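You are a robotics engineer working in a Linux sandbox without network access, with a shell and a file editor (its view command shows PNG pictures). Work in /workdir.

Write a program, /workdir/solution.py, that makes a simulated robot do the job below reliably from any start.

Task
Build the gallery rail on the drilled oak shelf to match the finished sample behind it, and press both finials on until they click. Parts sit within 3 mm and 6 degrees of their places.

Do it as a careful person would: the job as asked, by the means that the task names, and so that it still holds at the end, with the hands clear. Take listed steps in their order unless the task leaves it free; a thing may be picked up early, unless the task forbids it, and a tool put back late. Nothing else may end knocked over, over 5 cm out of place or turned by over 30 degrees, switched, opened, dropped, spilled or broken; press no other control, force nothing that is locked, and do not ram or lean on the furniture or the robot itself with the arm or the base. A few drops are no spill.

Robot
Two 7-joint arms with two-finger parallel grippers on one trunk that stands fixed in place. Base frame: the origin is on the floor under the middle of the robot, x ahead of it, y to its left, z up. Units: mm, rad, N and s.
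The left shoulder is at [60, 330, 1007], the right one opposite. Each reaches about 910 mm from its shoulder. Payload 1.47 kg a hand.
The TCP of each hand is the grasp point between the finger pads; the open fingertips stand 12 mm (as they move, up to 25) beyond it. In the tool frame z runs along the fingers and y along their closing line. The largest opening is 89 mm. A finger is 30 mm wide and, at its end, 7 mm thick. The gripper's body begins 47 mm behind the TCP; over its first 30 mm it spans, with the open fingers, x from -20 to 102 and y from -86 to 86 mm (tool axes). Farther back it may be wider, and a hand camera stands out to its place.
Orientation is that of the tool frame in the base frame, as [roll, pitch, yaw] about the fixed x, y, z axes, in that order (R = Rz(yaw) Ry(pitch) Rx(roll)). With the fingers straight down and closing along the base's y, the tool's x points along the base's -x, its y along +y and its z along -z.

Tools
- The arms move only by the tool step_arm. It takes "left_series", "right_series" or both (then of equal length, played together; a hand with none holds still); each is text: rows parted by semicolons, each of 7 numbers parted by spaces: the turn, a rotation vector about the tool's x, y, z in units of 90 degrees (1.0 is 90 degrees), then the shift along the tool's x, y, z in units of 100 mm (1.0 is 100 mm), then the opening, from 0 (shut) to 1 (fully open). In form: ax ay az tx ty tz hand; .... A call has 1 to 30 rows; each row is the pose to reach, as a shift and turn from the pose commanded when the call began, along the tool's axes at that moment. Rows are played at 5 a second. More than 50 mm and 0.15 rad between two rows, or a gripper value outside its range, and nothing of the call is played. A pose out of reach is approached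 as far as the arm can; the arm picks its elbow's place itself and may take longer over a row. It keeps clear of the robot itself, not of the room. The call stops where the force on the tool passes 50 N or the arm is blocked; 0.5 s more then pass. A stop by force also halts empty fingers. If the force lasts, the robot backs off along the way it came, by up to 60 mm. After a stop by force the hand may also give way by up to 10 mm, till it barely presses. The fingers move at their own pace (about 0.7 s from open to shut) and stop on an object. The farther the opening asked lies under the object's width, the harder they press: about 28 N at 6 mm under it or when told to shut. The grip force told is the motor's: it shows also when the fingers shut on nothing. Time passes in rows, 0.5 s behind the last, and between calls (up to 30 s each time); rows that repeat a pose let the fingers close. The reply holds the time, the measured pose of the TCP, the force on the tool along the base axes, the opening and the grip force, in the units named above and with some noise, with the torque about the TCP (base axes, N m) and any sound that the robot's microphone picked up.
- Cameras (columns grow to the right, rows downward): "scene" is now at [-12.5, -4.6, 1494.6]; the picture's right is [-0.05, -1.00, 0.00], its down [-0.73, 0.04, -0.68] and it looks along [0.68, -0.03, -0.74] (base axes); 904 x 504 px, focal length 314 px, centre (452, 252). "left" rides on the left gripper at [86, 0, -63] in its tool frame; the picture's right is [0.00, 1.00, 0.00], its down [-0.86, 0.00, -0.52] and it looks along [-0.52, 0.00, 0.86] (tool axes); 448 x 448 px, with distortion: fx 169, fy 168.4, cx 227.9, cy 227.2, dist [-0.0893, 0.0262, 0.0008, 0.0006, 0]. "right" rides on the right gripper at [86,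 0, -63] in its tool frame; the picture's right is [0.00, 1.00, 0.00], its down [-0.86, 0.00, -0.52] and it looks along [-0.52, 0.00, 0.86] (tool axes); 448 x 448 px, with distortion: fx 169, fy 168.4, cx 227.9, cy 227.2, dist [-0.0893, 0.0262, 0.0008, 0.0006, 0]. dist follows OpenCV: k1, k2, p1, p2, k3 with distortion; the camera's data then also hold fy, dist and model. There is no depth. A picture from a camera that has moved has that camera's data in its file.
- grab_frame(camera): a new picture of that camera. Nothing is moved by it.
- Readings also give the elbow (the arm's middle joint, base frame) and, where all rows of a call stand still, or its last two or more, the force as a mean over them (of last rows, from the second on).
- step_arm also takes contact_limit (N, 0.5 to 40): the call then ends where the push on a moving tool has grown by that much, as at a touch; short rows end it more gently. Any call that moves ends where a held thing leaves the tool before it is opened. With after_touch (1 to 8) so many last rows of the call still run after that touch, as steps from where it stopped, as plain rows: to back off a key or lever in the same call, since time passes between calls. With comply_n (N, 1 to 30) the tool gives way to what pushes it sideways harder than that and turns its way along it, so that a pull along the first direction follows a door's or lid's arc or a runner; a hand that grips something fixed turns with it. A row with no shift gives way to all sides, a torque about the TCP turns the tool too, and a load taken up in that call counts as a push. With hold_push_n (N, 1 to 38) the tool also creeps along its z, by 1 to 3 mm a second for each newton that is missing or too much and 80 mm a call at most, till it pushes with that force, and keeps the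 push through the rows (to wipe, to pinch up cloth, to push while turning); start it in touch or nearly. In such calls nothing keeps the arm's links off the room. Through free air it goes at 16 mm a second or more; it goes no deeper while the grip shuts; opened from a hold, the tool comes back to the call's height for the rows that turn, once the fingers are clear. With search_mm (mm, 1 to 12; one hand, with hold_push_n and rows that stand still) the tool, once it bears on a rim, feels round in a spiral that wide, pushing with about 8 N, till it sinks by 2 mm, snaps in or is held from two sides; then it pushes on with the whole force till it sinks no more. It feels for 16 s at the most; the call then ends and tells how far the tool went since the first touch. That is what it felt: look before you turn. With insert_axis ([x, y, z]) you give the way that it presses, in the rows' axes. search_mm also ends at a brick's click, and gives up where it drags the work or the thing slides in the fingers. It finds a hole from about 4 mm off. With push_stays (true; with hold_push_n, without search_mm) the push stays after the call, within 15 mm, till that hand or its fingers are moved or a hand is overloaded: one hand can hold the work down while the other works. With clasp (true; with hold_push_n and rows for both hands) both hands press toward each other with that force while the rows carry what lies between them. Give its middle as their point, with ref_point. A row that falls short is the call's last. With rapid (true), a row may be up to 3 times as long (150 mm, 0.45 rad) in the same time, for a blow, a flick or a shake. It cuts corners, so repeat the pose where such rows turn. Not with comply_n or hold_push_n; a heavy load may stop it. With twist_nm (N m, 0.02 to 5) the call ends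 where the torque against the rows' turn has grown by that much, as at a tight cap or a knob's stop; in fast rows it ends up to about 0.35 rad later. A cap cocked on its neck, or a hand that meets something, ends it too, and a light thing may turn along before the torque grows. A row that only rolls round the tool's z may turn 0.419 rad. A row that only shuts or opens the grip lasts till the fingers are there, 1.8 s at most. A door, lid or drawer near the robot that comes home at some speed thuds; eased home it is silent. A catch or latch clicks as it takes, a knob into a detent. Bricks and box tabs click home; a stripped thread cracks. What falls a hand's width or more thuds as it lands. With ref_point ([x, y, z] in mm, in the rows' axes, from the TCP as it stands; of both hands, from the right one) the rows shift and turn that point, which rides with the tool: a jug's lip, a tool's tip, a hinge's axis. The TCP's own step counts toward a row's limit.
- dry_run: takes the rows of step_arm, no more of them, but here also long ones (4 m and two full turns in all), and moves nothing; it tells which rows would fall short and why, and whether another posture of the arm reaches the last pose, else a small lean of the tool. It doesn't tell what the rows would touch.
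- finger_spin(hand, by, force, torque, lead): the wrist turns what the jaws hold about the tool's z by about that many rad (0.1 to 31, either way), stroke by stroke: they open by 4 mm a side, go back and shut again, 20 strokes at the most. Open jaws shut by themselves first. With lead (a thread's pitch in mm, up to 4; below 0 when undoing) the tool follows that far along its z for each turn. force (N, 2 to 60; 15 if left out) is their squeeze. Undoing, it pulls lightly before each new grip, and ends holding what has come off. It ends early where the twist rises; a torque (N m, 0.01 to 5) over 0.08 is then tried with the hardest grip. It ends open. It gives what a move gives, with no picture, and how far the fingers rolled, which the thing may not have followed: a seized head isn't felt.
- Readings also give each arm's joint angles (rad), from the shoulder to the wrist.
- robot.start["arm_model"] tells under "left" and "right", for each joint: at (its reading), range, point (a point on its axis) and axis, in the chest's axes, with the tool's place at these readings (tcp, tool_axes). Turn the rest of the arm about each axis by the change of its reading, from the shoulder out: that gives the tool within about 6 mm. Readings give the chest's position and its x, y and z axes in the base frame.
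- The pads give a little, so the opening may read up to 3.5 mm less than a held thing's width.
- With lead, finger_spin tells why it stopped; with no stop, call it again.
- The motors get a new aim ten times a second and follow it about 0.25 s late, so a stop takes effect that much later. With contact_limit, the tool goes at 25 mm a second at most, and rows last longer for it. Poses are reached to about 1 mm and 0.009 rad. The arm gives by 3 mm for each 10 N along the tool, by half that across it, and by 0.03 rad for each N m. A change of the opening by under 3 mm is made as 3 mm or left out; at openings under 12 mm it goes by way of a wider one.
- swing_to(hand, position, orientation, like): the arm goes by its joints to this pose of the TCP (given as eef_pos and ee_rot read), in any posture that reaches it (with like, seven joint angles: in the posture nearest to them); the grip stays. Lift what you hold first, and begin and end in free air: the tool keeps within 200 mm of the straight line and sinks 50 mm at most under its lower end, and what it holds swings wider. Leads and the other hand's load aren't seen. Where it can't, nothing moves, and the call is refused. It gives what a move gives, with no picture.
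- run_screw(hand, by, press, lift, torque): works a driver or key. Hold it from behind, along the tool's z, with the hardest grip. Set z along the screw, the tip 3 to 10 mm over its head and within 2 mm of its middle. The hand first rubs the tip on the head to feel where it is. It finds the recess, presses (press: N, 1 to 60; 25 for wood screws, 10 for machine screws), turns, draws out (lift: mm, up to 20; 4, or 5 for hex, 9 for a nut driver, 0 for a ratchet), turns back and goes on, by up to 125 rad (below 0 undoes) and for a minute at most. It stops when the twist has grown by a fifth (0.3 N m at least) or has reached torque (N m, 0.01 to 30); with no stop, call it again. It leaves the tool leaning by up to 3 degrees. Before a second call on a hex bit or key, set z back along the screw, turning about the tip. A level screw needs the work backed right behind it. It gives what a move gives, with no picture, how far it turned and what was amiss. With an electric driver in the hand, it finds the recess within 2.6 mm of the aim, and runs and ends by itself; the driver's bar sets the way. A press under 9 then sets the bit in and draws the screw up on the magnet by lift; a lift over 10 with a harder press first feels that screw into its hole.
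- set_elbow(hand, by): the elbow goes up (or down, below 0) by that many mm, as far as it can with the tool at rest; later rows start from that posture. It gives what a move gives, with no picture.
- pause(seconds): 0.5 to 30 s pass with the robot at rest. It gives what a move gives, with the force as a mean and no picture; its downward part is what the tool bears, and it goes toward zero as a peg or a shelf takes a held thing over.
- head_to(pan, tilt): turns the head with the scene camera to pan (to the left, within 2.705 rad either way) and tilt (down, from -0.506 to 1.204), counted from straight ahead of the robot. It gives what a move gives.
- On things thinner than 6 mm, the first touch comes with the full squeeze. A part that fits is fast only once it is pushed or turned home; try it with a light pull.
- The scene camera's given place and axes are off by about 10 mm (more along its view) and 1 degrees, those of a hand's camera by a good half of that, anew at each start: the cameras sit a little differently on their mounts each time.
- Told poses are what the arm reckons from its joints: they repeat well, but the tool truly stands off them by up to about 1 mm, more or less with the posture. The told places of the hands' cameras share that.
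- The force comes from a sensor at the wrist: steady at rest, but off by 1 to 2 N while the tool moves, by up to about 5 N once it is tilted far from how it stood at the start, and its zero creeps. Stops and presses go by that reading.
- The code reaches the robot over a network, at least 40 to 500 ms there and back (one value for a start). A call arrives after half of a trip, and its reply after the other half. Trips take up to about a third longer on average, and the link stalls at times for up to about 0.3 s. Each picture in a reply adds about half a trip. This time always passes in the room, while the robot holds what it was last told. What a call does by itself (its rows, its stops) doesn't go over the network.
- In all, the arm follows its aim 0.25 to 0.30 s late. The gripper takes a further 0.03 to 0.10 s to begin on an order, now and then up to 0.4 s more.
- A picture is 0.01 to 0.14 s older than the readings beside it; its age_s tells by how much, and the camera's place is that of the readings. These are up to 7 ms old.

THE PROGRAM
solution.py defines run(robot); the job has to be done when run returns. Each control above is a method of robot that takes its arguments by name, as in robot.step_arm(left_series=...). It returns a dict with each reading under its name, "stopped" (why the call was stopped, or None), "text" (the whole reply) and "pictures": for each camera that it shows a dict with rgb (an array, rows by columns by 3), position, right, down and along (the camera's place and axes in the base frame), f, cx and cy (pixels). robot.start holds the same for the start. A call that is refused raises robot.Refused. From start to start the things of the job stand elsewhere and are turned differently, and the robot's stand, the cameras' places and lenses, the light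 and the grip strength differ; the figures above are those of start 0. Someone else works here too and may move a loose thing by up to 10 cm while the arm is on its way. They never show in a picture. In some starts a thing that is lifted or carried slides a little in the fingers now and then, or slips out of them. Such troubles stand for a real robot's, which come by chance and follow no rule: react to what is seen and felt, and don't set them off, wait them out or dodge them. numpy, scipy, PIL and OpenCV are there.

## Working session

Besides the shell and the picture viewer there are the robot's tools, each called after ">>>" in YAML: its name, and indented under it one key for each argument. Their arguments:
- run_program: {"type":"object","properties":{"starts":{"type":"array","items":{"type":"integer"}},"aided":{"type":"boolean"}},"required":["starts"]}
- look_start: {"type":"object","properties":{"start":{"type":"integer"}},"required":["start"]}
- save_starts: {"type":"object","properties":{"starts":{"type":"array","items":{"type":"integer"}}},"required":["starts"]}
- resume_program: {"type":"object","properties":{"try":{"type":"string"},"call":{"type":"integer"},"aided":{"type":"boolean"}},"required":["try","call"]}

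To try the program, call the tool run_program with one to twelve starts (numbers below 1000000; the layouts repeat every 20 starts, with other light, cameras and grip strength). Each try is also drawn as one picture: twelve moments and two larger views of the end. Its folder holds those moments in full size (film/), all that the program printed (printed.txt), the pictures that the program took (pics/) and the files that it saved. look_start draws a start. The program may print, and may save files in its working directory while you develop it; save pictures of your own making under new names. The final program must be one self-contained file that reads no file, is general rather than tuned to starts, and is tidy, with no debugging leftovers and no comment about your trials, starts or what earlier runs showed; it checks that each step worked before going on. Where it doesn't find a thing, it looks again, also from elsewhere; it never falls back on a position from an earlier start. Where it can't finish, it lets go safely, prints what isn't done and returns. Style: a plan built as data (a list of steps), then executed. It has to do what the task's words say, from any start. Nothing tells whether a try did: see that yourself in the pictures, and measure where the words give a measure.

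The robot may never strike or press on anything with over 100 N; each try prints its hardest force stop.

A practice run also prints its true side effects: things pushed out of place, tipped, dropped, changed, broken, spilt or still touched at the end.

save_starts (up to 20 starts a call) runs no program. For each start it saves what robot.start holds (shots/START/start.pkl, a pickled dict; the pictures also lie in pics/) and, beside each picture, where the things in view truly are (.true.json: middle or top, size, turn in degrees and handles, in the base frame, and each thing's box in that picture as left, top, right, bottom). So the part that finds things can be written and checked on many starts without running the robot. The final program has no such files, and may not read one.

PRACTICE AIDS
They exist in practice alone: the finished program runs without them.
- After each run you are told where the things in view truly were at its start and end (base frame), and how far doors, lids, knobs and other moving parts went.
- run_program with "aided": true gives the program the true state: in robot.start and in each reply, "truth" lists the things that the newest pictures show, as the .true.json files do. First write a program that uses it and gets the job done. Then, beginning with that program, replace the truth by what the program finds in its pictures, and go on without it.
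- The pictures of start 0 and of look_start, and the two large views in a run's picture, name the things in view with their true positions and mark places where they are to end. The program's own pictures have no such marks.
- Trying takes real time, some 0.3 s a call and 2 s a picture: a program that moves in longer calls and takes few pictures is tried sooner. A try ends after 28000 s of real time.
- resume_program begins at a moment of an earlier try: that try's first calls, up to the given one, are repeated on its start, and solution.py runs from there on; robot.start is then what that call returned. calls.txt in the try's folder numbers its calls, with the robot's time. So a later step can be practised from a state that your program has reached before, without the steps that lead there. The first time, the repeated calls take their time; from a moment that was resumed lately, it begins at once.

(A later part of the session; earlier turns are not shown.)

```bash
cd /workdir; cat dev/src/50_grips.py dev/src/60_bench.py
```

```text
# ---------------------------------------------------------------- grips

Grip = namedtuple("Grip", "local cost")
Leg = namedtuple("Leg", "arm thing take goal leave")
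SPINS = np.array([frame(yaw=yaw) for yaw in range(0, 360, 10)])
TIPPED = 22.0


def pad_grip(kind, point, lean, depth, aside=0.0, yaw=0.0, roll=0.0):
    """The tool's pose on a part that has the point on the pads, depth behind their tips."""
    return tool(point, yaw, lean, roll) @ frame((-aside, 0, depth - fingertip(kind.width)))


def low_grip(kind, along, lean, yaw=0.0):
    """A grip on a low part, with the pads' lowest corner just above its foot."""
    tilt, side = np.radians(max(abs(lean), 1)), np.copysign(1, lean)
    inward = min(15 * np.cos(tilt), 11 / np.tan(2 * tilt))
    return frame((along, 0, 2.0), yaw) @ pad_grip(kind, (-side * inward, 0, 0), lean, 0, -15 * side)


def grips(kind, lying):
    """The ways to hold a part, each with its drawback."""
    if kind is FINIAL and lying:
        return [Grip(pad_grip(kind, (0, 0, 13), 82, 5.5, -2.5), 0.0)]
    if kind is FINIAL:
        return [Grip(low_grip(kind, 0, lean), ((lean - 10) / 35) ** 2) for lean in (0, 10, 20, 28, 35, 42)]
    if kind.round and lying:
        return [Grip(pad_grip(kind, (0, 0, 42), lean, 3.5, 9), 0.0) for lean in (68, 76)]
    if kind.round:
        point = (0, 0, 33 if kind is SPINDLE else 24)
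        return [Grip(pad_grip(kind, point, lean, 0), ((lean - 12) / 30) ** 2) for lean in (5, 12, 20, 27, 34, 41, 48)]
    places = (-30, -10, 10, 30, 50) if kind is SHORT_RAIL else range(-144, 145, 36)
    ways = list(itertools.product(places, (0, 180), (-30, -15, 0, 15, 25, 35, 45)))
    found = [Grip(low_grip(kind, x, lean, yaw), (x / 120) ** 2 + ((lean - 10) / 45) ** 2) for x, yaw, lean in ways]
    if kind is LONG_RAIL:
        found += [Grip(pad_grip(kind, (x, 0, 7), lean, 10, 0, yaw, roll), 2 + (x / 120) ** 2 + ((lean - 10) / 45) ** 2)
                  for x, yaw, lean in ways for roll in (-35, 35) if abs(lean) < 30]
    return found


def is_lying(thing):
    return thing.pose[2, 2] < 0.5


def tipped(thing):
    """A finial leaning on the rim of its foot, from where it rights itself."""
    return Thing(thing.kind, thing.pose @ frame((0, 0, thing.kind.radius * np.sin(np.radians(TIPPED))), 0, -TIPPED))


def standings(thing):
    """The poses that count as the same: a round part on its foot may be turned any way."""
    if not thing.kind.round or is_lying(thing):
        return thing.pose[None]
    origin = frame(thing.pose[:3, 3])
    return origin @ SPINS @ inv(origin) @ thing.pose


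# ---------------------------------------------------------------- the bench: what is where

TABLE_GUESS = 740.0


class Bench:
    """Finds the parts and keeps track of them."""

    def __init__(self, robot):
        self.arms = [Arm(robot, "left"), Arm(robot, "right")]
        self.things, self.shelf, self.rack, self.clutter = [], None, None, None
        self.table = TABLE_GUESS

    @property
    def floor(self):
        """The height that a travelling hand and its load keep above."""
        return max([self.table + 90] + [place(thing.pose, thing.kind.corners)[:, 2].max() for thing in self.things
                                        if not isinstance(thing.carrier, Arm)]) + 14

    def others(self, thing):
        return [other for other in self.things if other is not thing]

    def use(self, arm):
        for other in self.arms:
            if other is not arm:
                other.park(self.floor)

    def look_from(self, arm, position, yaw=None, lean=20, gap=FULL_GAP):
        self.use(arm)
        position = np.array(position, float)
        pose = arm.eye(position, arm.bearing(position) if yaw is None else yaw, lean)
        arm.travel(pose, min(self.floor, pose[2, 3]), gap)
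        return arm.look()

    def overview(self, arm, shift=0.0):
        return [self.look_from(arm, (640 + shift, arm.sign * y + shift, self.table + 300)) for y in (400, 130)]

    def survey(self):
        """Finds the shelf, fits each camera's seat on it, then finds the rack and all parts."""
        views = []
        for arm in self.arms:
            arm.park(self.floor)
        for arm in self.arms:
            views += self.calibrate(arm)
        self.find_rack(views)
        self.find_loose(views)
        self.map_clutter(views)

    def calibrate(self, arm):
        for shift in (0, 40, -40):
            views = self.overview(arm, shift)
            level = self.table + SHELF_HEIGHT
            _, middle, yaw = match(woodiness(plan_view(views, level)), 160, 400)
            guesses = [frame((*middle, level), yaw + turn) for turn in (0, 180)]
            pose, share = best_fit(SHELF, guesses, views[1:], [], np.array([20, 20, 20, 1, 1, 5]), spans=(16, 8, 4, 2))
            note("shelf", steps_of(pose), share)  #D
            if share > 0.8:
                break
        else:
            raise Trouble("the shelf was not found")
        shelf, side = Thing(SHELF, frame((*pose[:2, 3], level), heading(pose[:, 0]))), arm.sign
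        close = [self.look_from(arm, shelf.pose[:3, 3] + (x, side * y, z), side * yaw, lean)
                 for x, y, z, yaw, lean in ((-70, 20, 210, -20, 20), (-30, 60, 190, 65, 15),
                                            (0, 80, 170, -15, -12), (-50, 90, 210, -95, 42))]
        shelf.local, share = fit(shelf, views[1:] + close, [], np.array([10, 10, 10, 0.2, 0.2, 5]),
                                 spans=(16, 8, 4, 2, 2), mount_spread=np.array([8, 8, 15, 1, 1, 1]))
        note("calibrated", arm.side, steps_of(shelf.pose), share, steps_of(arm.mount))  #D
        if share < 0.7:
            raise Trouble(f"the {arm.side} camera could not be fitted to the shelf")
        if self.shelf is None:
            self.shelf, self.table = shelf, shelf.pose[2, 3] - SHELF_HEIGHT
            self.things.append(shelf)
        else:
            arm.offset = self.shelf.pose[:3, 3] - shelf.pose[:3, 3]
            arm.aim = frame(arm.offset) @ arm.aim
            arm.read(arm.reply)
            for view in views:
                view.tool = frame(arm.offset) @ view.tool
        return views

    @staticmethod
    def nearest(views, point, count=1):
        views = [view for view in views if view.shows(np.array([point]))[0]] or views
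        return sorted(views, key=lambda view: norm(view.camera[:3, 3] - point))[:count]

    def chart(self, views, height):
        """Where wood shows that no known thing accounts for."""
        chart = woodiness(plan_view(views, self.table + height))
        for thing in self.things:
            blank(chart, thing, 7)
        return chart

    def find_rack(self, views):
        _, middle, yaw = match(self.chart(views, RACK_HEIGHT), 84, 200)
        self.rack = Thing(RACK, frame((*middle, self.table + RACK_HEIGHT), yaw))
        pegs = [Thing(POST, frame(hole), self.rack) for hole in RACK_HOLES]
        view = self.nearest(views, self.rack.middle)[0]
        self.rack.local, share = fit(self.rack, [view], pegs, LOOSE)
        note("rack", steps_of(self.rack.pose), share)  #D
        if share < 0.6:
            raise Trouble("the rack was not found")
        light = [sample(view.rgb, view.pixels(place(peg.pose, np.array([[0, 0, h] for h in (38, 42, 46)])))[None])
                 [..., 0].mean() for peg in pegs]
        note("peg light", np.array(light))  #D
        for index in np.argsort(light)[PARTS[POST]:]:
            pegs[index].kind = SPINDLE
        self.things += [self.rack] + pegs

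    def guesses(self, kind, middle, yaw):
        """The ways that a part may rest on the table around a spot."""
        spot = np.array([*middle, self.table])
        if not kind.round:
            return [frame(spot, yaw), frame(spot, yaw + 180)]
        turns = range(0, 360, 45) if kind is FINIAL else (0, 180)
        centre = frame((0, 0, -(kind.foot + kind.top) / 2))
        lying = [frame(spot + (0, 0, kind.radius), yaw + turn, -88 if kind is FINIAL else -90) @ centre
                 for turn in turns]
        return [frame(spot)] + lying if kind is FINIAL else lying

    def find_loose(self, views):
        """Finds the parts that are neither in the rack nor on the shelf."""
        self.things = [thing for thing in self.things if thing.carrier or thing.kind not in PARTS]
        chart = self.chart(views, 12)
        for kind, count in PARTS.items():
            length = np.ptp(kind.corners[:, 0]) if kind in (FINIAL, SHORT_RAIL, LONG_RAIL) else kind.top - kind.foot
            trial = chart.copy()
            for _ in range(count + 4):
                if sum(thing.kind is kind for thing in self.things) >= count:
                    break
                score, middle, yaw = match(trial, length, kind.width)
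                guesses = self.guesses(kind, middle, yaw)
                near = self.nearest(views, guesses[0][:3, 3], 2)
                pose, share = best_fit(kind, guesses, [view for view in near if view.arm is near[0].arm],
                                       self.things, spread=LOOSE, spans=(6, 3, 2, 2))
                note("found?", kind.name, score, steps_of(pose), share)  #D
                blank(trial, Thing(kind, guesses[0]), 7)
                if share > 0.5:
                    self.things.append(Thing(kind, self.grounded(kind, pose)))
                    blank(chart, self.things[-1], 7)

    def map_clutter(self, views):
        """Charts whatever is neither table, mat nor a known thing."""
        rgb = plan_view(views, self.table)
        grey = np.median(rgb[..., 1])
        clutter = np.uint8((woodiness(rgb) > 0.8) | (rgb[..., 1] > 1.6 * grey))
        for thing in self.things:
            blank(clutter, thing, 35)
        self.clutter = cv2.morphologyEx(clutter, cv2.MORPH_OPEN, np.ones((5, 5), np.uint8)) > 0

    def room(self, points, ignore=None):
        """How far points on the table lie from anything that is not bare table."""
        bare = np.uint8(~self.clutter)
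        for thing in self.others(ignore):
            blank(bare, thing, 0)
        distance = ndimage.distance_transform_edt(np.pad(bare, 1)) * CELL
        return ndimage.map_coordinates(distance, ((points[:, :2] - AREA[0]) / CELL + 1).T, order=1)

    def grounded(self, kind, pose):
        return raised(pose, max(0, self.table - place(pose, kind.corners)[:, 2].min()))

    def refresh(self, thing, views, spread=None):
        """Measures a resting thing anew; tells whether it is about where it was believed to be."""
        pose, share = fit(thing, views, self.others(thing), RESTING if spread is None else spread)
        note("refresh", thing.kind.name, steps_of(frame(-thing.middle) @ pose @ inv(thing.pose) @ frame(thing.middle)), share)  #D
        if share > 0.55:
            thing.put(self.grounded(thing.kind, pose), thing.carrier)
        return share > 0.55
```

```bash
cd /workdir; cat dev/src/70_work.py dev/src/90_run.py
```

```text
# ---------------------------------------------------------------- handling

HOVER = 55.0
ENTRY = {SPINDLE: 10.0, POST: 10.0, SHORT_RAIL: 24.0, LONG_RAIL: 17.0, FINIAL: 10.0}


class Builder(Bench):
    """Moves parts to their places."""

    # ------------------------------------------------------------ choosing how

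    def hindrance(self, arm, tools, thing, around):
        """How awkward each of a stack of tool poses is for holding a thing: reach, wrist and room for the hand."""
        cost = np.maximum(arm.strain(tools), arm.strain(raised(tools, HOVER)))
        cost[cost > 1.5] = np.inf
        width = thing.kind.width
        shut = place(tools, np.vstack([corners(box) for box in hand_boxes(width)]))
        clear = shut[..., 2] - self.table
        for base in (self.shelf, self.rack):
            clear = np.minimum(clear, box_distance(place(inv(base.pose), shut), base.kind.boxes))
        cost[(clear[:, :64].min(axis=1) < 1.2) | (clear[:, 64:].min(axis=1) < 6)] = np.inf
        left = np.isfinite(cost)
        solid = np.vstack([place(other.pose, other.kind.skin) for other in self.others(thing)])
        cells = AREA[0] + CELL * 4 * np.argwhere(self.clutter[::4, ::4] & ~ndimage.binary_erosion(self.clutter[::4, ::4]))
        unknown = np.vstack([np.c_[cells, np.full(len(cells), self.table + height)] for height in (50, 100, 150)])
        for points, least, wanted in ((solid, 1.5, 8.0), (unknown, -np.inf, 12.0)):
            points = points[norm(points[:, :2] - around[:2], axis=1) < 200]
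            if len(points) and left.any():
                gap = box_distance(place(inv(tools[left]), points), hand_boxes(width + OPEN_BY)).min(axis=1)
                cost[left] += np.where(gap < least, np.inf, np.minimum(np.maximum(0, 1 - gap / wanted) ** 2, 3))
        return cost

    def access(self, thing, spot, ways):
        """For each arm and grip, the best pose of the tool with the thing at a spot, and its hindrance."""
        tools = standings(spot)[None] @ np.array([way.local for way in ways])[:, None]
        costs, poses = [], []
        for arm in self.arms:
            cost = self.hindrance(arm, tools.reshape(-1, 4, 4), thing, spot.middle).reshape(tools.shape[:2])
            cost += (arm.posture(tools)[2] / 200) ** 2
            costs.append(cost.min(axis=1))
            poses.append(tools[np.arange(len(ways)), cost.argmin(axis=1)])
        return np.array(costs), np.array(poses)

    def stops(self, thing):
        """Where a part can be set down on its way, to be taken anew."""
        kind = thing.kind
        if kind is LONG_RAIL:
            height = PEG_BODY + RAIL_HEIGHT * 0.75
            return [Thing(kind, frame((x, 5, height), 90, 1.1), self.shelf) for x in (0, 30, 55)]
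        if kind is SHORT_RAIL:
            spots = [Thing(kind, frame((18 * np.cos(np.radians(yaw)) ** 2, y, 0), yaw), self.shelf)
                     for y in (-72, 0, 72) for yaw in range(0, 360, 30)]
            return [spot for spot in spots if self.is_free(spot, thing)]
        if kind is FINIAL:
            points = np.array([(x, y, self.table) for x in (540, 590) for y in (-80, 0, 80)])
            return [Thing(kind, frame(point)) for point in points[self.room(points, thing) > 35]]
        spots = [Thing(kind, frame(hole), self.shelf) for hole in SHELF.holes]
        return [spot for spot in spots if self.is_free(spot, thing)]

    def is_free(self, spot, thing):
        solid = [place(other.pose, other.kind.skin) for other in self.others(thing) if other.kind in PARTS]
        return box_distance(place(inv(spot.pose), np.vstack(solid)), spot.kind.boxes).min() > 6

    def route(self, things, goals, stops):
        """The first leg of the easiest way for one of the things to one of the goals."""
        best = (np.inf, None)
        for lying in {is_lying(thing) for thing in things}:
            group = [thing for thing in things if is_lying(thing) == lying]
            ways = grips(group[0].kind, lying)
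            drawback = np.array([way.cost for way in ways])
            ends = [(goal, 0.0, self.access(group[0], goal, ways)) for goal in goals]
            starts = [(thing, self.access(thing, thing, ways)) for thing in group]
            for relay in (False, True):
                if relay and best[0] > RELAY_COST:
                    onward = grips(group[0].kind, False)
                    final = np.min([self.access(group[0], goal, onward)[0] for goal in goals], axis=0)
                    final = final + [way.cost for way in onward]
                    ends = []
                    for stop in stops(group[0]):
                        there = self.access(group[0], stop, onward)
                        rest = RELAY_COST + (there[0] + final).min()
                        if lying:
                            there = self.access(group[0], tipped(stop) if stop.kind is FINIAL else stop, ways)
                        ends.append((stop, rest, there))
                for (thing, (take_cost, takes)), (end, rest, (leave_cost, leaves)) in itertools.product(starts, ends):
                    cost = take_cost + leave_cost + drawback + rest
                    index = np.unravel_index(np.argmin(cost), cost.shape)
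                    if cost[index] < best[0]:
                        take = inv(thing.pose) @ takes[index]
                        goal = Thing(end.kind, end.local, end.carrier)
                        goal.put(leaves[index] @ inv(take), end.carrier)
                        best = (cost[index], Leg(self.arms[index[0]], thing, take, goal, end))
        if best[1] is None:
            raise Trouble(f"no way to bring the {things[0].kind.name} to its place")
        leg = best[1]  #D
        note("route %.2f" % best[0], leg.arm.side, leg.thing.kind.name, leg.thing.middle, tool_angles(leg.thing.pose @ leg.take), "grip", leg.take[:3, 3], "->", leg.goal.middle, tool_angles(leg.goal.pose @ leg.take), "final" if leg.leave in goals else "relay")  #D
        return best[1]

    # ------------------------------------------------------------ taking

    def pick(self, arm, thing, grip):
        kind = thing.kind
        self.use(arm)
        arm.travel(raised(thing.pose @ grip, HOVER), self.floor, FULL_GAP)
        views = [arm.look()]
        pegged = kind in (SPINDLE, POST) and thing.carrier
        if thing.carrier and not self.refresh(thing.carrier, views):
            raise Trouble(f"the {thing.carrier.kind.name} is not where it was")
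        if not pegged and not self.refresh(thing, views, LOOSE):
            raise Trouble(f"the {kind.name} is not where it was")
        goal = thing.pose @ grip
        above = max(place(thing.pose, kind.corners)[:, 2].max() - place(goal, PAD)[:, 2].min(), 0) + 4
        arm.follow([raised(goal, above + 8)], kind.width + OPEN_BY, stride=15)
        arm.settle(raised(goal, above), PAD.mean(axis=0), 0.6)
        if not arm.rise(goal[2, 3] - arm.pose[2, 3], stride=5, contact_limit=6):
            note("touched at", arm.pose[2, 3] - goal[2, 3], arm.force)  #D
            if arm.pose[2, 3] - goal[2, 3] > 3.5:
                raise Trouble(f"the fingers met something above the {kind.name}")
            arm.rise(1.5)
        arm.grip(0)
        note("gripped", arm.opening, arm.force, steps_of(inv(goal) @ arm.pose))  #D
        if not kind.width - 2.5 < arm.opening < kind.width + 6:
            raise Trouble(f"the fingers did not close on the {kind.name}")
        thing.put(thing.pose, arm)
        arm.load = thing
        arm.follow([raised(arm.aim, 4), raised(arm.aim, 14), raised(arm.aim, 40)])

    def check_load(self, arm, goal):
        """Looks at the held part against bare table near its goal, to learn how it sits in the fingers."""
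        thing = arm.load
        above = raised(goal.pose, self.floor - place(goal.pose, thing.kind.corners)[:, 2].min())
        high = above @ inv(thing.local)
        eye, points = (high @ arm.mount)[:3, 3], place(above, thing.kind.skin[::7])
        behind = eye + (points - eye) * (eye[2] - self.table) / (eye[2] - points[:, 2:])
        shifts = np.array([(x, y, 0) for x in range(-300, 101, 12) for y in range(-240, 241, 12)], float)
        poses = np.tile(high, (len(shifts), 1, 1))
        poses[:, :3, 3] += shifts
        room = self.room((behind + shifts[:, None]).reshape(-1, 3), thing).reshape(len(shifts), -1)
        cost = norm(shifts, axis=1) + 100 * arm.strain(poses) + 25 * np.maximum(0, 16 - room).mean(axis=1)
        arm.travel(poses[np.argmin(cost)], self.floor)
        view = arm.look()
        pivot = view.tool @ frame((0, 0, fingertip(thing.kind.width) - 9))
        fits = [fit(thing, [view], self.others(thing), spread, pivot) for spread in IN_HAND]
        for pose, share in fits:  #D
            note("in hand", steps_of(inv(pivot) @ pose @ inv(thing.pose) @ pivot), share, "at", shifts[np.argmin(cost)])  #D
        pose, share = fits[0] if fits[0][1] > fits[1][1] - 0.15 else fits[1]
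        if share > 0.5:
            thing.put(pose, arm)

    # ------------------------------------------------------------ putting

    def sink(self, arm, depth):
        """Lowers the load gently by up to depth, going where a chamfer pushes it, until it bears squarely."""
        arm.follow([arm.aim], rest=2)
        bottom, zero, tries, lowest = arm.pose[2, 3] - depth, arm.force, 0, np.inf
        while tries < 3 and not arm.rise(bottom - arm.aim[2, 3], stride=1, contact_limit=2):
            arm.rise(-2, rest=2)
            push = arm.force - zero
            note("   sink", arm.pose[2, 3] - bottom - depth, push, arm.reply[arm.side + "_wrist_torque"])  #D
            tries, lowest = tries + 1 if arm.pose[2, 3] > lowest - 0.5 else 0, min(lowest, arm.pose[2, 3])
            if norm(push[:2]) > max(0.6, 0.33 * push[2]):
                arm.follow([frame((*unit(push[:2]), 1)) @ arm.aim])
            elif push[2] > 1.2:
                return

    def put_down(self, arm, goal, entry):
        """Lowers the load onto its place; entry is the height above it at which pins and holes first meet."""
        thing = arm.load
        for attempt, shift in enumerate(RETRIES):
            if attempt % 4 == 0:
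                self.check_load(arm, goal)
                arm.travel(raised(goal.pose @ inv(thing.local), HOVER), self.floor)
                if goal.carrier and not self.refresh(goal.carrier, [arm.look()]):
                    raise Trouble("the shelf is not where it was")
                if thing.kind in (SPINDLE, POST):
                    aside = 8 * unit((goal.carrier.middle - goal.middle) * [1, 1, 0])
                    arm.follow([frame(aside + (0, 0, entry + 10)) @ goal.pose @ inv(thing.local)])
                    self.sink(arm, 16)
                    note("flat at", thing.pose[2, 3] - goal.pose[2, 3])  #D
                    thing.put(raised(thing.pose, goal.pose[2, 3] + entry - thing.pose[2, 3]), arm)
                    arm.rise(6)
            key = place(thing.local, np.array([[0, 0, thing.kind.foot]]))[0]
            pose = frame((*shift, 0)) @ goal.pose @ inv(thing.local)
            arm.settle(raised(pose, entry + 4), key, 0.4 if entry else 2, 0.15 if thing.kind is LONG_RAIL else 0.4)
            before = steps_of(inv(goal.pose) @ thing.pose)  #D
            self.sink(arm, entry + 9)
            for wiggle in WIGGLES + [None]:
                height = thing.pose[2, 3] - goal.pose[2, 3]
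                note("put", np.array(shift), "from", before, "to", steps_of(inv(goal.pose) @ thing.pose), arm.opening)  #D
                if height < 4:
                    return
                if wiggle is None or height > entry - 1.8:
                    break
                arm.follow([frame((*wiggle, 3)) @ arm.aim])
                self.sink(arm, height + 6)
            arm.rise(entry + 6 - height)
        raise Trouble(f"the {thing.kind.name} would not go onto its place")

    def let_go(self, arm, spot):
        thing, arm.load = arm.load, None
        thing.local, thing.carrier = spot.local, spot.carrier
        arm.aim[2, 3] = arm.pose[2, 3]
        arm.grip(thing.kind.width + OPEN_BY)
        arm.rise(45)

    def bring(self, kind, goals, done):
        """Brings a part of a kind that is not yet done to one of the goal poses on the shelf."""
        goals = [Thing(kind, goal, self.shelf) for goal in goals]
        things = [thing for thing in self.things if thing.kind is kind and thing not in done]
        for _ in range(4):
            leg = self.route(things, goals, self.stops)
            final = leg.leave in goals
            self.pick(leg.arm, leg.thing, leg.take)
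            self.put_down(leg.arm, leg.goal, ENTRY[kind] if final or kind in (SPINDLE, POST) else 0.0)
            self.let_go(leg.arm, leg.leave)
            things = [leg.thing]
            if final and kind is FINIAL:
                self.press(leg.thing)
            if final:
                return leg.thing
        raise Trouble(f"the {kind.name} did not reach its place")

    def press(self, finial):
        """Presses on a finial's top with the shut fingers, which are held over it as the arm bends, until it clicks."""
        rolls = np.arange(-35, 36, 5)
        ways = [Grip(tool((0, 0, 15), 0, 0, roll) @ frame((0, 0, -7 - fingertip(NEST))), 0.0) for roll in rolls]
        cost, poses = self.access(finial, finial, ways)
        index = np.unravel_index(np.argmin(cost + (rolls / 25) ** 2), cost.shape)
        arm, pose = self.arms[index[0]], poses[index]
        self.use(arm)
        arm.travel(raised(pose, 30), self.floor, NEST)
        arm.settle(raised(pose, 7), PAD.mean(axis=0), 0.8)
        arm.follow([arm.aim], rest=2)
        zero, clicked = arm.force, False
        while not clicked and arm.aim[2, 3] > pose[2, 3] - 60 and arm.force[2] - zero[2] < 44:
            drift, step = (arm.pose - pose)[:2, 3], 3 if arm.force[2] - zero[2] < 36 else 1.5
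            moved = arm.follow([frame((*-0.5 * drift, -step)) @ arm.aim], rest=2)
            clicked = any(sound in arm.reply.get("heard", "") for sound in ("snap", "click"))
            note("press", tool_angles(pose), arm.aim[2, 3] - pose[2, 3], arm.pose[:3, 3] - pose[:3, 3], arm.force - zero, arm.opening)  #D
            if not moved:
                break
        arm.follow([raised(pose, 2)], stride=10)
        arm.follow([raised(pose, 40)], 3 * NEST)
        if not clicked:
            raise Trouble("a finial did not click")


OPEN_BY, RELAY_COST, NEST = 16.0, 2.0, 10.0
PAD = np.array([[-15.0, 0, 25], [15, 0, 25]])
IN_HAND = np.array([[0.6, 0.8, 0.6, 0.3, 0.7, 0.3], [2, 0.8, 2, 0.3, 8, 0.3]])
WIGGLES = [(1, 0), (-1, 1), (-1, -1), (1, -1)]
RETRIES = np.vstack([(0, 0), 2 * RING[::8], (0, 0), 2 * RING[4::8], 3.6 * RING[::3]])


# ---------------------------------------------------------------- the job

def make_plan(bench):
    """The steps, as (what is done, kind of part, its possible poses on the shelf)."""
    holes = sorted(SHELF.holes, key=lambda hole: -norm(place(bench.shelf.pose, hole[None])[0] - bench.rack.middle))
    is_corner = [hole[0] < 0 and abs(hole[1]) > 150 for hole in holes]
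    plan = [("stand a post", POST, [frame(hole)]) if corner else ("stand a spindle", SPINDLE, [frame(hole)])
            for hole, corner in zip(holes, is_corner)]
    plan += [("lay a short rail", SHORT_RAIL, [frame((0, y, PEG_BODY))]) for y in (-180, 180)]
    plan += [("lay the long rail", LONG_RAIL, [frame((-62, 0, PEG_BODY), yaw) for yaw in (90, -90)])]
    plan += [("press a finial on", FINIAL, [frame((-62, y, PEG_BODY + RAIL_HEIGHT))]) for y in (-180, 180)]
    return plan


def run(robot):
    robot = _Log(robot)  #D
    builder, done = Builder(robot), []
    try:
        builder.survey()
        for name, kind, goals in make_plan(builder):
            note("=====", name, goals[0][:3, 3])  #D
            done.append(builder.bring(kind, goals, done))
    except Trouble as trouble:
        print("Not done:", trouble)
    else:
        for arm in builder.arms:
            arm.park(builder.floor)
    robot.dump()  #D
```

```bash
cd /workdir; for f in off.py o10.py o12.py o5.py o9.py t_drop.py t_stats.py t_res.py view.py; do echo "--- $f"; cat dev/$f; done; ls runs; ls runs/021_start20 | head -30
```

```text
--- off.py
import sys,glob,pickle,time
sys.path.insert(0,'/workdir/dev')
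src=''.join(open(f).read() for f in sorted(glob.glob('/workdir/dev/src/*.py')))
exec(compile(src+open('/workdir/dev/shim.py').read(),'core','exec'))
from PIL import Image, ImageDraw
np.set_printoptions(precision=2,suppress=True,linewidth=170)
class FakeRobot:
    def __init__(s,start): s.start=start
S0=pickle.load(open('/workdir/shots/0/start.pkl','rb'))
class Run:
    def __init__(s,d):
        s.d=d; s.arms={}; s.raw={}
        for f in sorted(glob.glob(d+'/v*.pkl')):
            r=pickle.load(open(f,'rb')); n=int(f[-7:-4]); s.raw[n]=r
            side=list(r['pictures'])[0]
            if side!='scene' and side not in s.arms:
                st=dict(r['state']); st['pictures']=r['pictures']; st['arm_model']=S0['arm_model']
                s.arms[side]=Arm(FakeRobot(st),side)
    def side(s,n): return list(s.raw[n]['pictures'])[0]
    def view(s,n):
        r=s.raw[n]; a=s.arms[s.side(n)]; a.read(r['state']); return View(a,r['pictures'][a.side])
    def truth(s,n=0):
        T=s.raw[n]['truth']; return T['things'] if isinstance(T,dict) else T
def draw(view,things,others=(),scale=2,crop=None,span=2):
    im=Image.fromarray(np.clip(view.rgb*1.4,0,255).astype(np.uint8))
    l,t=0,0
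    if crop is not None:
        l,t=int(crop[0]),int(crop[1]); im=im.crop(tuple(int(c) for c in crop))
    im=im.resize((im.width*scale,im.height*scale),Image.BICUBIC); D=ImageDraw.Draw(im)
    for th in things:
        m=find_edges(view,th,th.pose,[o for o in others if o is not th],span)
        if m is None: continue
        for p,n,o,c in zip(m.pixels,m.normals,m.offsets,m.clear):
            q=(p-[l,t]+0.5)*scale; D.ellipse([q[0]-.8,q[1]-.8,q[0]+.8,q[1]+.8],fill=(0,255,255) if c else (255,0,0))
            if c and scale>3:
                q=(p+n*o-[l,t]+0.5)*scale; D.point([q[0],q[1]],fill=(255,255,0))
    return im
def sheet(ims,cols,out='/workdir/dev/v.png'):
    w=max(i.width for i in ims); h=max(i.height for i in ims)
    W=Image.new('RGB',(w*min(cols,len(ims)),h*((len(ims)+cols-1)//cols)))
    for i,im in enumerate(ims): W.paste(im,((i%cols)*w,(i//cols)*h))
    W.save(out)
def calib(r,ns):
    t=r.truth()[0]; V=[r.view(n) for n in ns]
    sh=Thing(SHELF,frame((*t['centre'][:2],761),t['yaw']+90))
    sh.local,share=fit(sh,V,[],np.array([10,10,10,.2,.2,5]),spans=(14,8,4,2,2),mount_spread=np.array([8,8,15,1,1,1]))
    return sh
def around(v,p,w):
    c=v.pixels(np.array([p]))[0]; return (c[0]-w,c[1]-w,c[0]+w,c[1]+w)
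--- o10.py
from off import *
import re
def odd(d):
    out=[]
    for l in open(d+'/log.txt'):
        m=re.match(r'\[c\d+ v(\d+) t\d+\] ODD (.*) (\[.*\]) (\S+) (\S+)',l)
        if m and eval(m[3])[2]>700: out.append((int(m[1]),m[2],np.array(eval(m[3])),float(m[4]),float(m[5])))
    return out
if __name__=='__main__':
  ims=[]
  for s,ns in ((20,(40,42)),(24,(35,39,41,43)),(26,(59,61)),(28,(35,37,39,41,43,45)),(29,(38,42,46)),(31,(63,)),(33,(57,)),(35,(57,61)),(21,(57,)),(22,(55,)),(24,(33,))):
    d=f'/workdir/runs/021_start{s}'; r=Run(d)
    for n,name,c,tilt,yaw in odd(d):
        if n in ns:
            v=r.view(n); im=draw(v,[],scale=2,crop=np.round(around(v,c,75))).rotate(180); ImageDraw.Draw(im).text((3,3),f'{s} {n} {name} {tilt}',fill=(255,255,0)); ims.append(im)
  sheet(ims,6)
--- o12.py
from o10 import *
KIND={'turned spindle':SPINDLE,'dark corner post':POST,'dark finial':FINIAL,'short top rail':SHORT_RAIL,'long top rail':LONG_RAIL}
def load(s):
    d=f'/workdir/runs/021_start{s}'; r=Run(d); b=restore(sorted(glob.glob(d+'/ck*'))[-1],None)
    for a in b.arms: r.arms[a.side]=a
    n0=int(re.search(r'v(\d+) t\d+\] SEARCH',open(d+'/log.txt').read())[1])
    b.things.pop()
    O=odd(d); T={}
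    for n in range(n0,n0+8):
        for t in r.truth(n): T[tuple(t['centre'])]=t
    b.things=[t for t in b.things if t.carrier or t.kind not in PARTS or min(norm(t.middle-c) for c in T)<6]
    return r,b,n0,O
if __name__=='__main__':
  for s in map(int,sys.argv[1:]):
    r,b,n0,O=load(s); views=[r.view(n) for n in range(n0,n0+8)]
    wood=np.max([woodiness(plan_view(views,b.table+h)) for h in (10,30)],axis=0)>0.5
    cells=AREA[0]+2*CELL*np.argwhere((wood&~b.clutter)[::2,::2])
    for name in sorted({o[1] for o in O}):
        kind=KIND[name]; t0=time.time(); S=Search(kind,views,b.things,b.table); mine=[o for o in O if o[1]==name]
        L=S.leads(cells,len(mine)+2); print(s,name,len(cells),'%.1fs'%(time.time()-t0),[(o[2].tolist(),o[3]) for o in mine])
        for sc,sp in L:
            d=min(norm(sp[:2]-o[2][:2]) for o in mine); print('    %.2f'%sc,sp.round(1),'OK %.1f'%d if d<10 else '--- %.0f'%d)
--- o5.py
from off import *
# plan-only test on true layouts
import json
def world(i):
    S=pickle.load(open(f'shots/{i}/start.pkl','rb')); b=Builder(FakeRobot(S))
    T=json.load(open(f'shots/{i}/pics/000_scene.true.json'))['things']
    t=T[0]; b.shelf=Thing(SHELF,frame((*t['centre'][:2],761),t['yaw']+90))
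    pegs=[t for t in T if 'spindle' in t['name'] or 'post' in t['name']]
    y=max(t['centre'][1] for t in pegs)-72
    b.rack=Thing(RACK,frame((700,y,758))); b.things=[b.shelf,b.rack]+[Thing(POST if h[1]>70 else SPINDLE,frame(h),b.rack) for h in RACK_HOLES]
    for t in T:
        c=(*t['centre'][:2],740)
        if 'short' in t['name']: b.things.append(Thing(SHORT_RAIL,frame(c,t['yaw']+90)))
        if 'long' in t['name']: b.things.append(Thing(LONG_RAIL,frame(c,t['yaw'])))
        if 'finial' in t['name']: b.things.append(Thing(FINIAL,frame(c)))
    b.clutter=np.zeros((202,640),bool); b.clutter[182:,:165]=1
    return b
if __name__=='__main__':
  for i in map(int,sys.argv[1:]):
    b=world(i); done=[]; t0=time.time(); print('LAYOUT',i,len(b.things))
    for name,kind,goals in make_plan(b):
        goals=[Thing(kind,g,b.shelf) for g in goals]; things=[t for t in b.things if t.kind is kind and t not in done]
        try:
            for k in range(3):
                leg=b.route(things,goals,b.stops); leg.thing.local,leg.thing.carrier=leg.goal.local,leg.goal.carrier; things=[leg.thing]
                if leg.leave in goals: done.append(leg.thing); break
        except Trouble as e: print('FAIL',name,e)
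    print('%.0fs'%(time.time()-t0))
--- o9.py
from off import *
b=restore(sys.argv[1],None); done=b.done
for t in b.things:
    if t.carrier is None and t.kind in PARTS: t.local=b.grounded(t.kind,t.local)
for name,kind,goals in make_plan(b)[len(done):]:
    goals=[Thing(kind,g,b.shelf) for g in goals]; things=[t for t in b.things if t.kind is kind and t not in done]
    try:
        for k in range(3):
            leg=b.route(things,goals,b.stops); leg.thing.local,leg.thing.carrier=leg.goal.local,leg.goal.carrier; things=[leg.thing]
            if leg.leave in goals: done.append(leg.thing); break
    except Trouble as e: print('FAIL',name,e)
--- t_drop.py

_grip=Arm.grip
def _g(s,gap):
    _grip(s,gap)
    if gap==0 and DROP[0]: s.robot.drop_in=int(RNG.integers(3,DROP[0])); DROP[0]=0
Arm.grip=_g
DROP=[0]
def run(robot):
    global RNG
    seed=int(abs(robot.start['left_eef_pos'][0]*10+robot.start['pictures']['left']['f']*1000)); RNG=np.random.default_rng(seed)
    robot = _Log(robot)
    b, done = Builder(robot), []
    b.done=done
    try:
        b.survey(); plan=make_plan(b)
        mode=seed%2; k=int(RNG.integers(2,6))
        drops=set(range(k,10)) if mode==0 else set()
        drops|={10,11,12,13,14} if mode else {11,13}
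        if mode and RNG.random()<.5: drops.discard(10)
        if mode==0: drops-=set(sorted(i for i in drops if i<10 and plan[i][1] is SPINDLE)[3:]); skip=set(range(k,15))-drops
        else: skip=set()
        print('mode',mode,k)
        for i,(name, kind, goals) in enumerate(plan):
            if i in skip: continue
            note("=====", name, goals[0][:3, 3]); DROP[0]=(9 if kind is LONG_RAIL else 13) if i in drops else 0
            try: done.append(b.bring(kind, goals, done))
            except Trouble as t:
                note('TROUBLE',t); robot.drop_in=None
                for arm in b.arms:
                    if arm.load: note('lost',arm.load.kind.name,arm.pose[:3,3]); b.things.remove(arm.load); arm.load=None
                    if not arm.parked: arm.rise(30); arm.grip(40)
        b.things.append(Thing(FINIAL,frame((0,900,835))))
        checkpoint(b); note('SEARCH')
        for arm in b.arms:
            b.overview(arm)
            for y in (130,20): b.look_from(arm,(b.shelf.middle[0],b.shelf.middle[1]+arm.sign*y,b.table+220))
        T={}
        for n in range(robot.n-8,robot.n):
            t=_pk.load(open('v%03d.pkl'%n,'rb'))['truth']; t=t['things'] if isinstance(t,dict) else t
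            for x in t: T[(x['name'],)+tuple(np.round(np.array(x['centre'])/6))]=x
        odd=[]
        for t in T.values():
            c=np.array(t['centre'])
            if 'shelf' not in t['name'] and min(norm(c-x.middle) for x in b.things)>9 and all(norm(c-o)>5 for o in odd):
                odd.append(c); note('ODD',t['name'],t['centre'],t['tilt'],t['yaw']); print(t['name'],t['centre'],t['tilt'])
                arm=b.arms[int(c[1]<0)]
                if c[2]>700:
                    for d in (-35,35): b.look_from(arm,(c[0],c[1]+d,max(c[2]+170,960)))
    finally:
        robot.dump()
--- t_stats.py

def run(robot):
    robot = _Log(robot)
    builder, done = Builder(robot), []
    builder.done=done
    try:
        builder.survey()
        for name, kind, goals in make_plan(builder):
            note("=====", name, goals[0][:3, 3]); checkpoint(builder)
            done.append(builder.bring(kind, goals, done))
    except Trouble as trouble:
        print("Not done:", trouble); note("TROUBLE", trouble); checkpoint(builder)
        try:
            for arm in builder.arms:
                if arm.load: builder.things.remove(arm.load); arm.load=None; arm.rise(30); arm.grip(40)
            for arm in builder.arms: builder.overview(arm)
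            T=robot.truth; T=T['things'] if isinstance(T,dict) else T
            for t in T:
                if t['tilt']>10 and 'finial' not in t['name']:
                    note(t['name'],t['centre'],t['tilt'],t['yaw']); c=np.array(t['centre'])
                    arm=builder.arms[int(c[1]<0)]
                    for d in (-40,40): builder.look_from(arm,c+(0,d,170))
        except Trouble as t: print(t)
    else:
        for arm in builder.arms:
            arm.park(builder.floor)
    finally:
        robot.dump()
--- t_res.py

def run(robot):
    robot = _Log(robot)
    builder = restore(CK, robot); done = builder.done
    for t in builder.things:
        if t.carrier is None and t.kind in PARTS: t.local=builder.grounded(t.kind,t.local)
    try:
        for name, kind, goals in make_plan(builder)[len(done):]:
            note("=====", name, goals[0][:3, 3]); checkpoint(builder)
            done.append(builder.bring(kind, goals, done))
    except Trouble as trouble:
        checkpoint(builder); print("Not done:", trouble, [a.reply['stopped'] for a in builder.arms])
    else:
        for arm in builder.arms:
            arm.park(builder.floor)
    finally:
        robot.dump()
--- view.py
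import sys, pickle, numpy as np
from PIL import Image, ImageDraw
def load(f):
    if f.endswith('.png'): return Image.open(f).convert('RGB')
    d=pickle.load(open(f,'rb'))
    p=d['pictures'] if 'pictures' in d else {'x':d}
    return Image.fromarray(list(p.values())[0]['rgb'])
def sheet(files, scale=2, cols=2, crop=None, rot=True, out='dev/v.png'):
    ims=[]
    for f in files:
        im=load(f)
        if crop: im=im.crop(crop)
        if rot: im=im.rotate(180)
        im=im.resize((int(im.width*scale),int(im.height*scale)),Image.BICUBIC)
        ImageDraw.Draw(im).text((4,4),f.split('/')[-1],fill=(255,255,0))
        ims.append(im)
    w=max(i.width for i in ims); h=max(i.height for i in ims)
    W=Image.new('RGB',(w*min(cols,len(ims)),h*((len(ims)+cols-1)//cols)))
    for i,im in enumerate(ims): W.paste(im,((i%cols)*w,(i//cols)*h))
    W.save(out)
if __name__=='__main__':
    import argparse
    a=argparse.ArgumentParser(); a.add_argument('f',nargs='+'); a.add_argument('-s',type=float,default=2); a.add_argument('-c',type=int,default=2); a.add_argument('--crop'); a.add_argument('--norot',action='store_true'); a.add_argument('-o',default='dev/v.png')
    a=a.parse_args()
    sheet(a.f,a.s,a.c,tuple(map(int,a.crop.split(','))) if a.crop else None,not a.norot,a.o)
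002_start1
003_start0
004_start0
005_start0
006_start0
007_start0
008_start0
009_start1
010_start100
010_start101
010_start103
010_start118
011_start100
012_start0
012_start4
012_start5
012_start6
013_start0
014_start0
015_start0
015_start3
016_start3
017_start1
017_start10
017_start100
017_start14
017_start18
017_start2
017_start5
017_start7
018_start10
019_start10
020_start10
021_start20
021_start21
021_start22
021_start24
021_start26
021_start28
021_start29
021_start31
021_start33
021_start35
calls.txt
ck0169.pkl
film
film.png
log.txt
moves.pkl
pics
printed.txt
solution.py
v000.pkl
v001.pkl
v002.pkl
v003.pkl
v004.pkl
v005.pkl
v006.pkl
v007.pkl
v008.pkl
v009.pkl
v010.pkl
v011.pkl
v012.pkl
v013.pkl
v014.pkl
v015.pkl
v016.pkl
v017.pkl
v018.pkl
v019.pkl
v020.pkl
```

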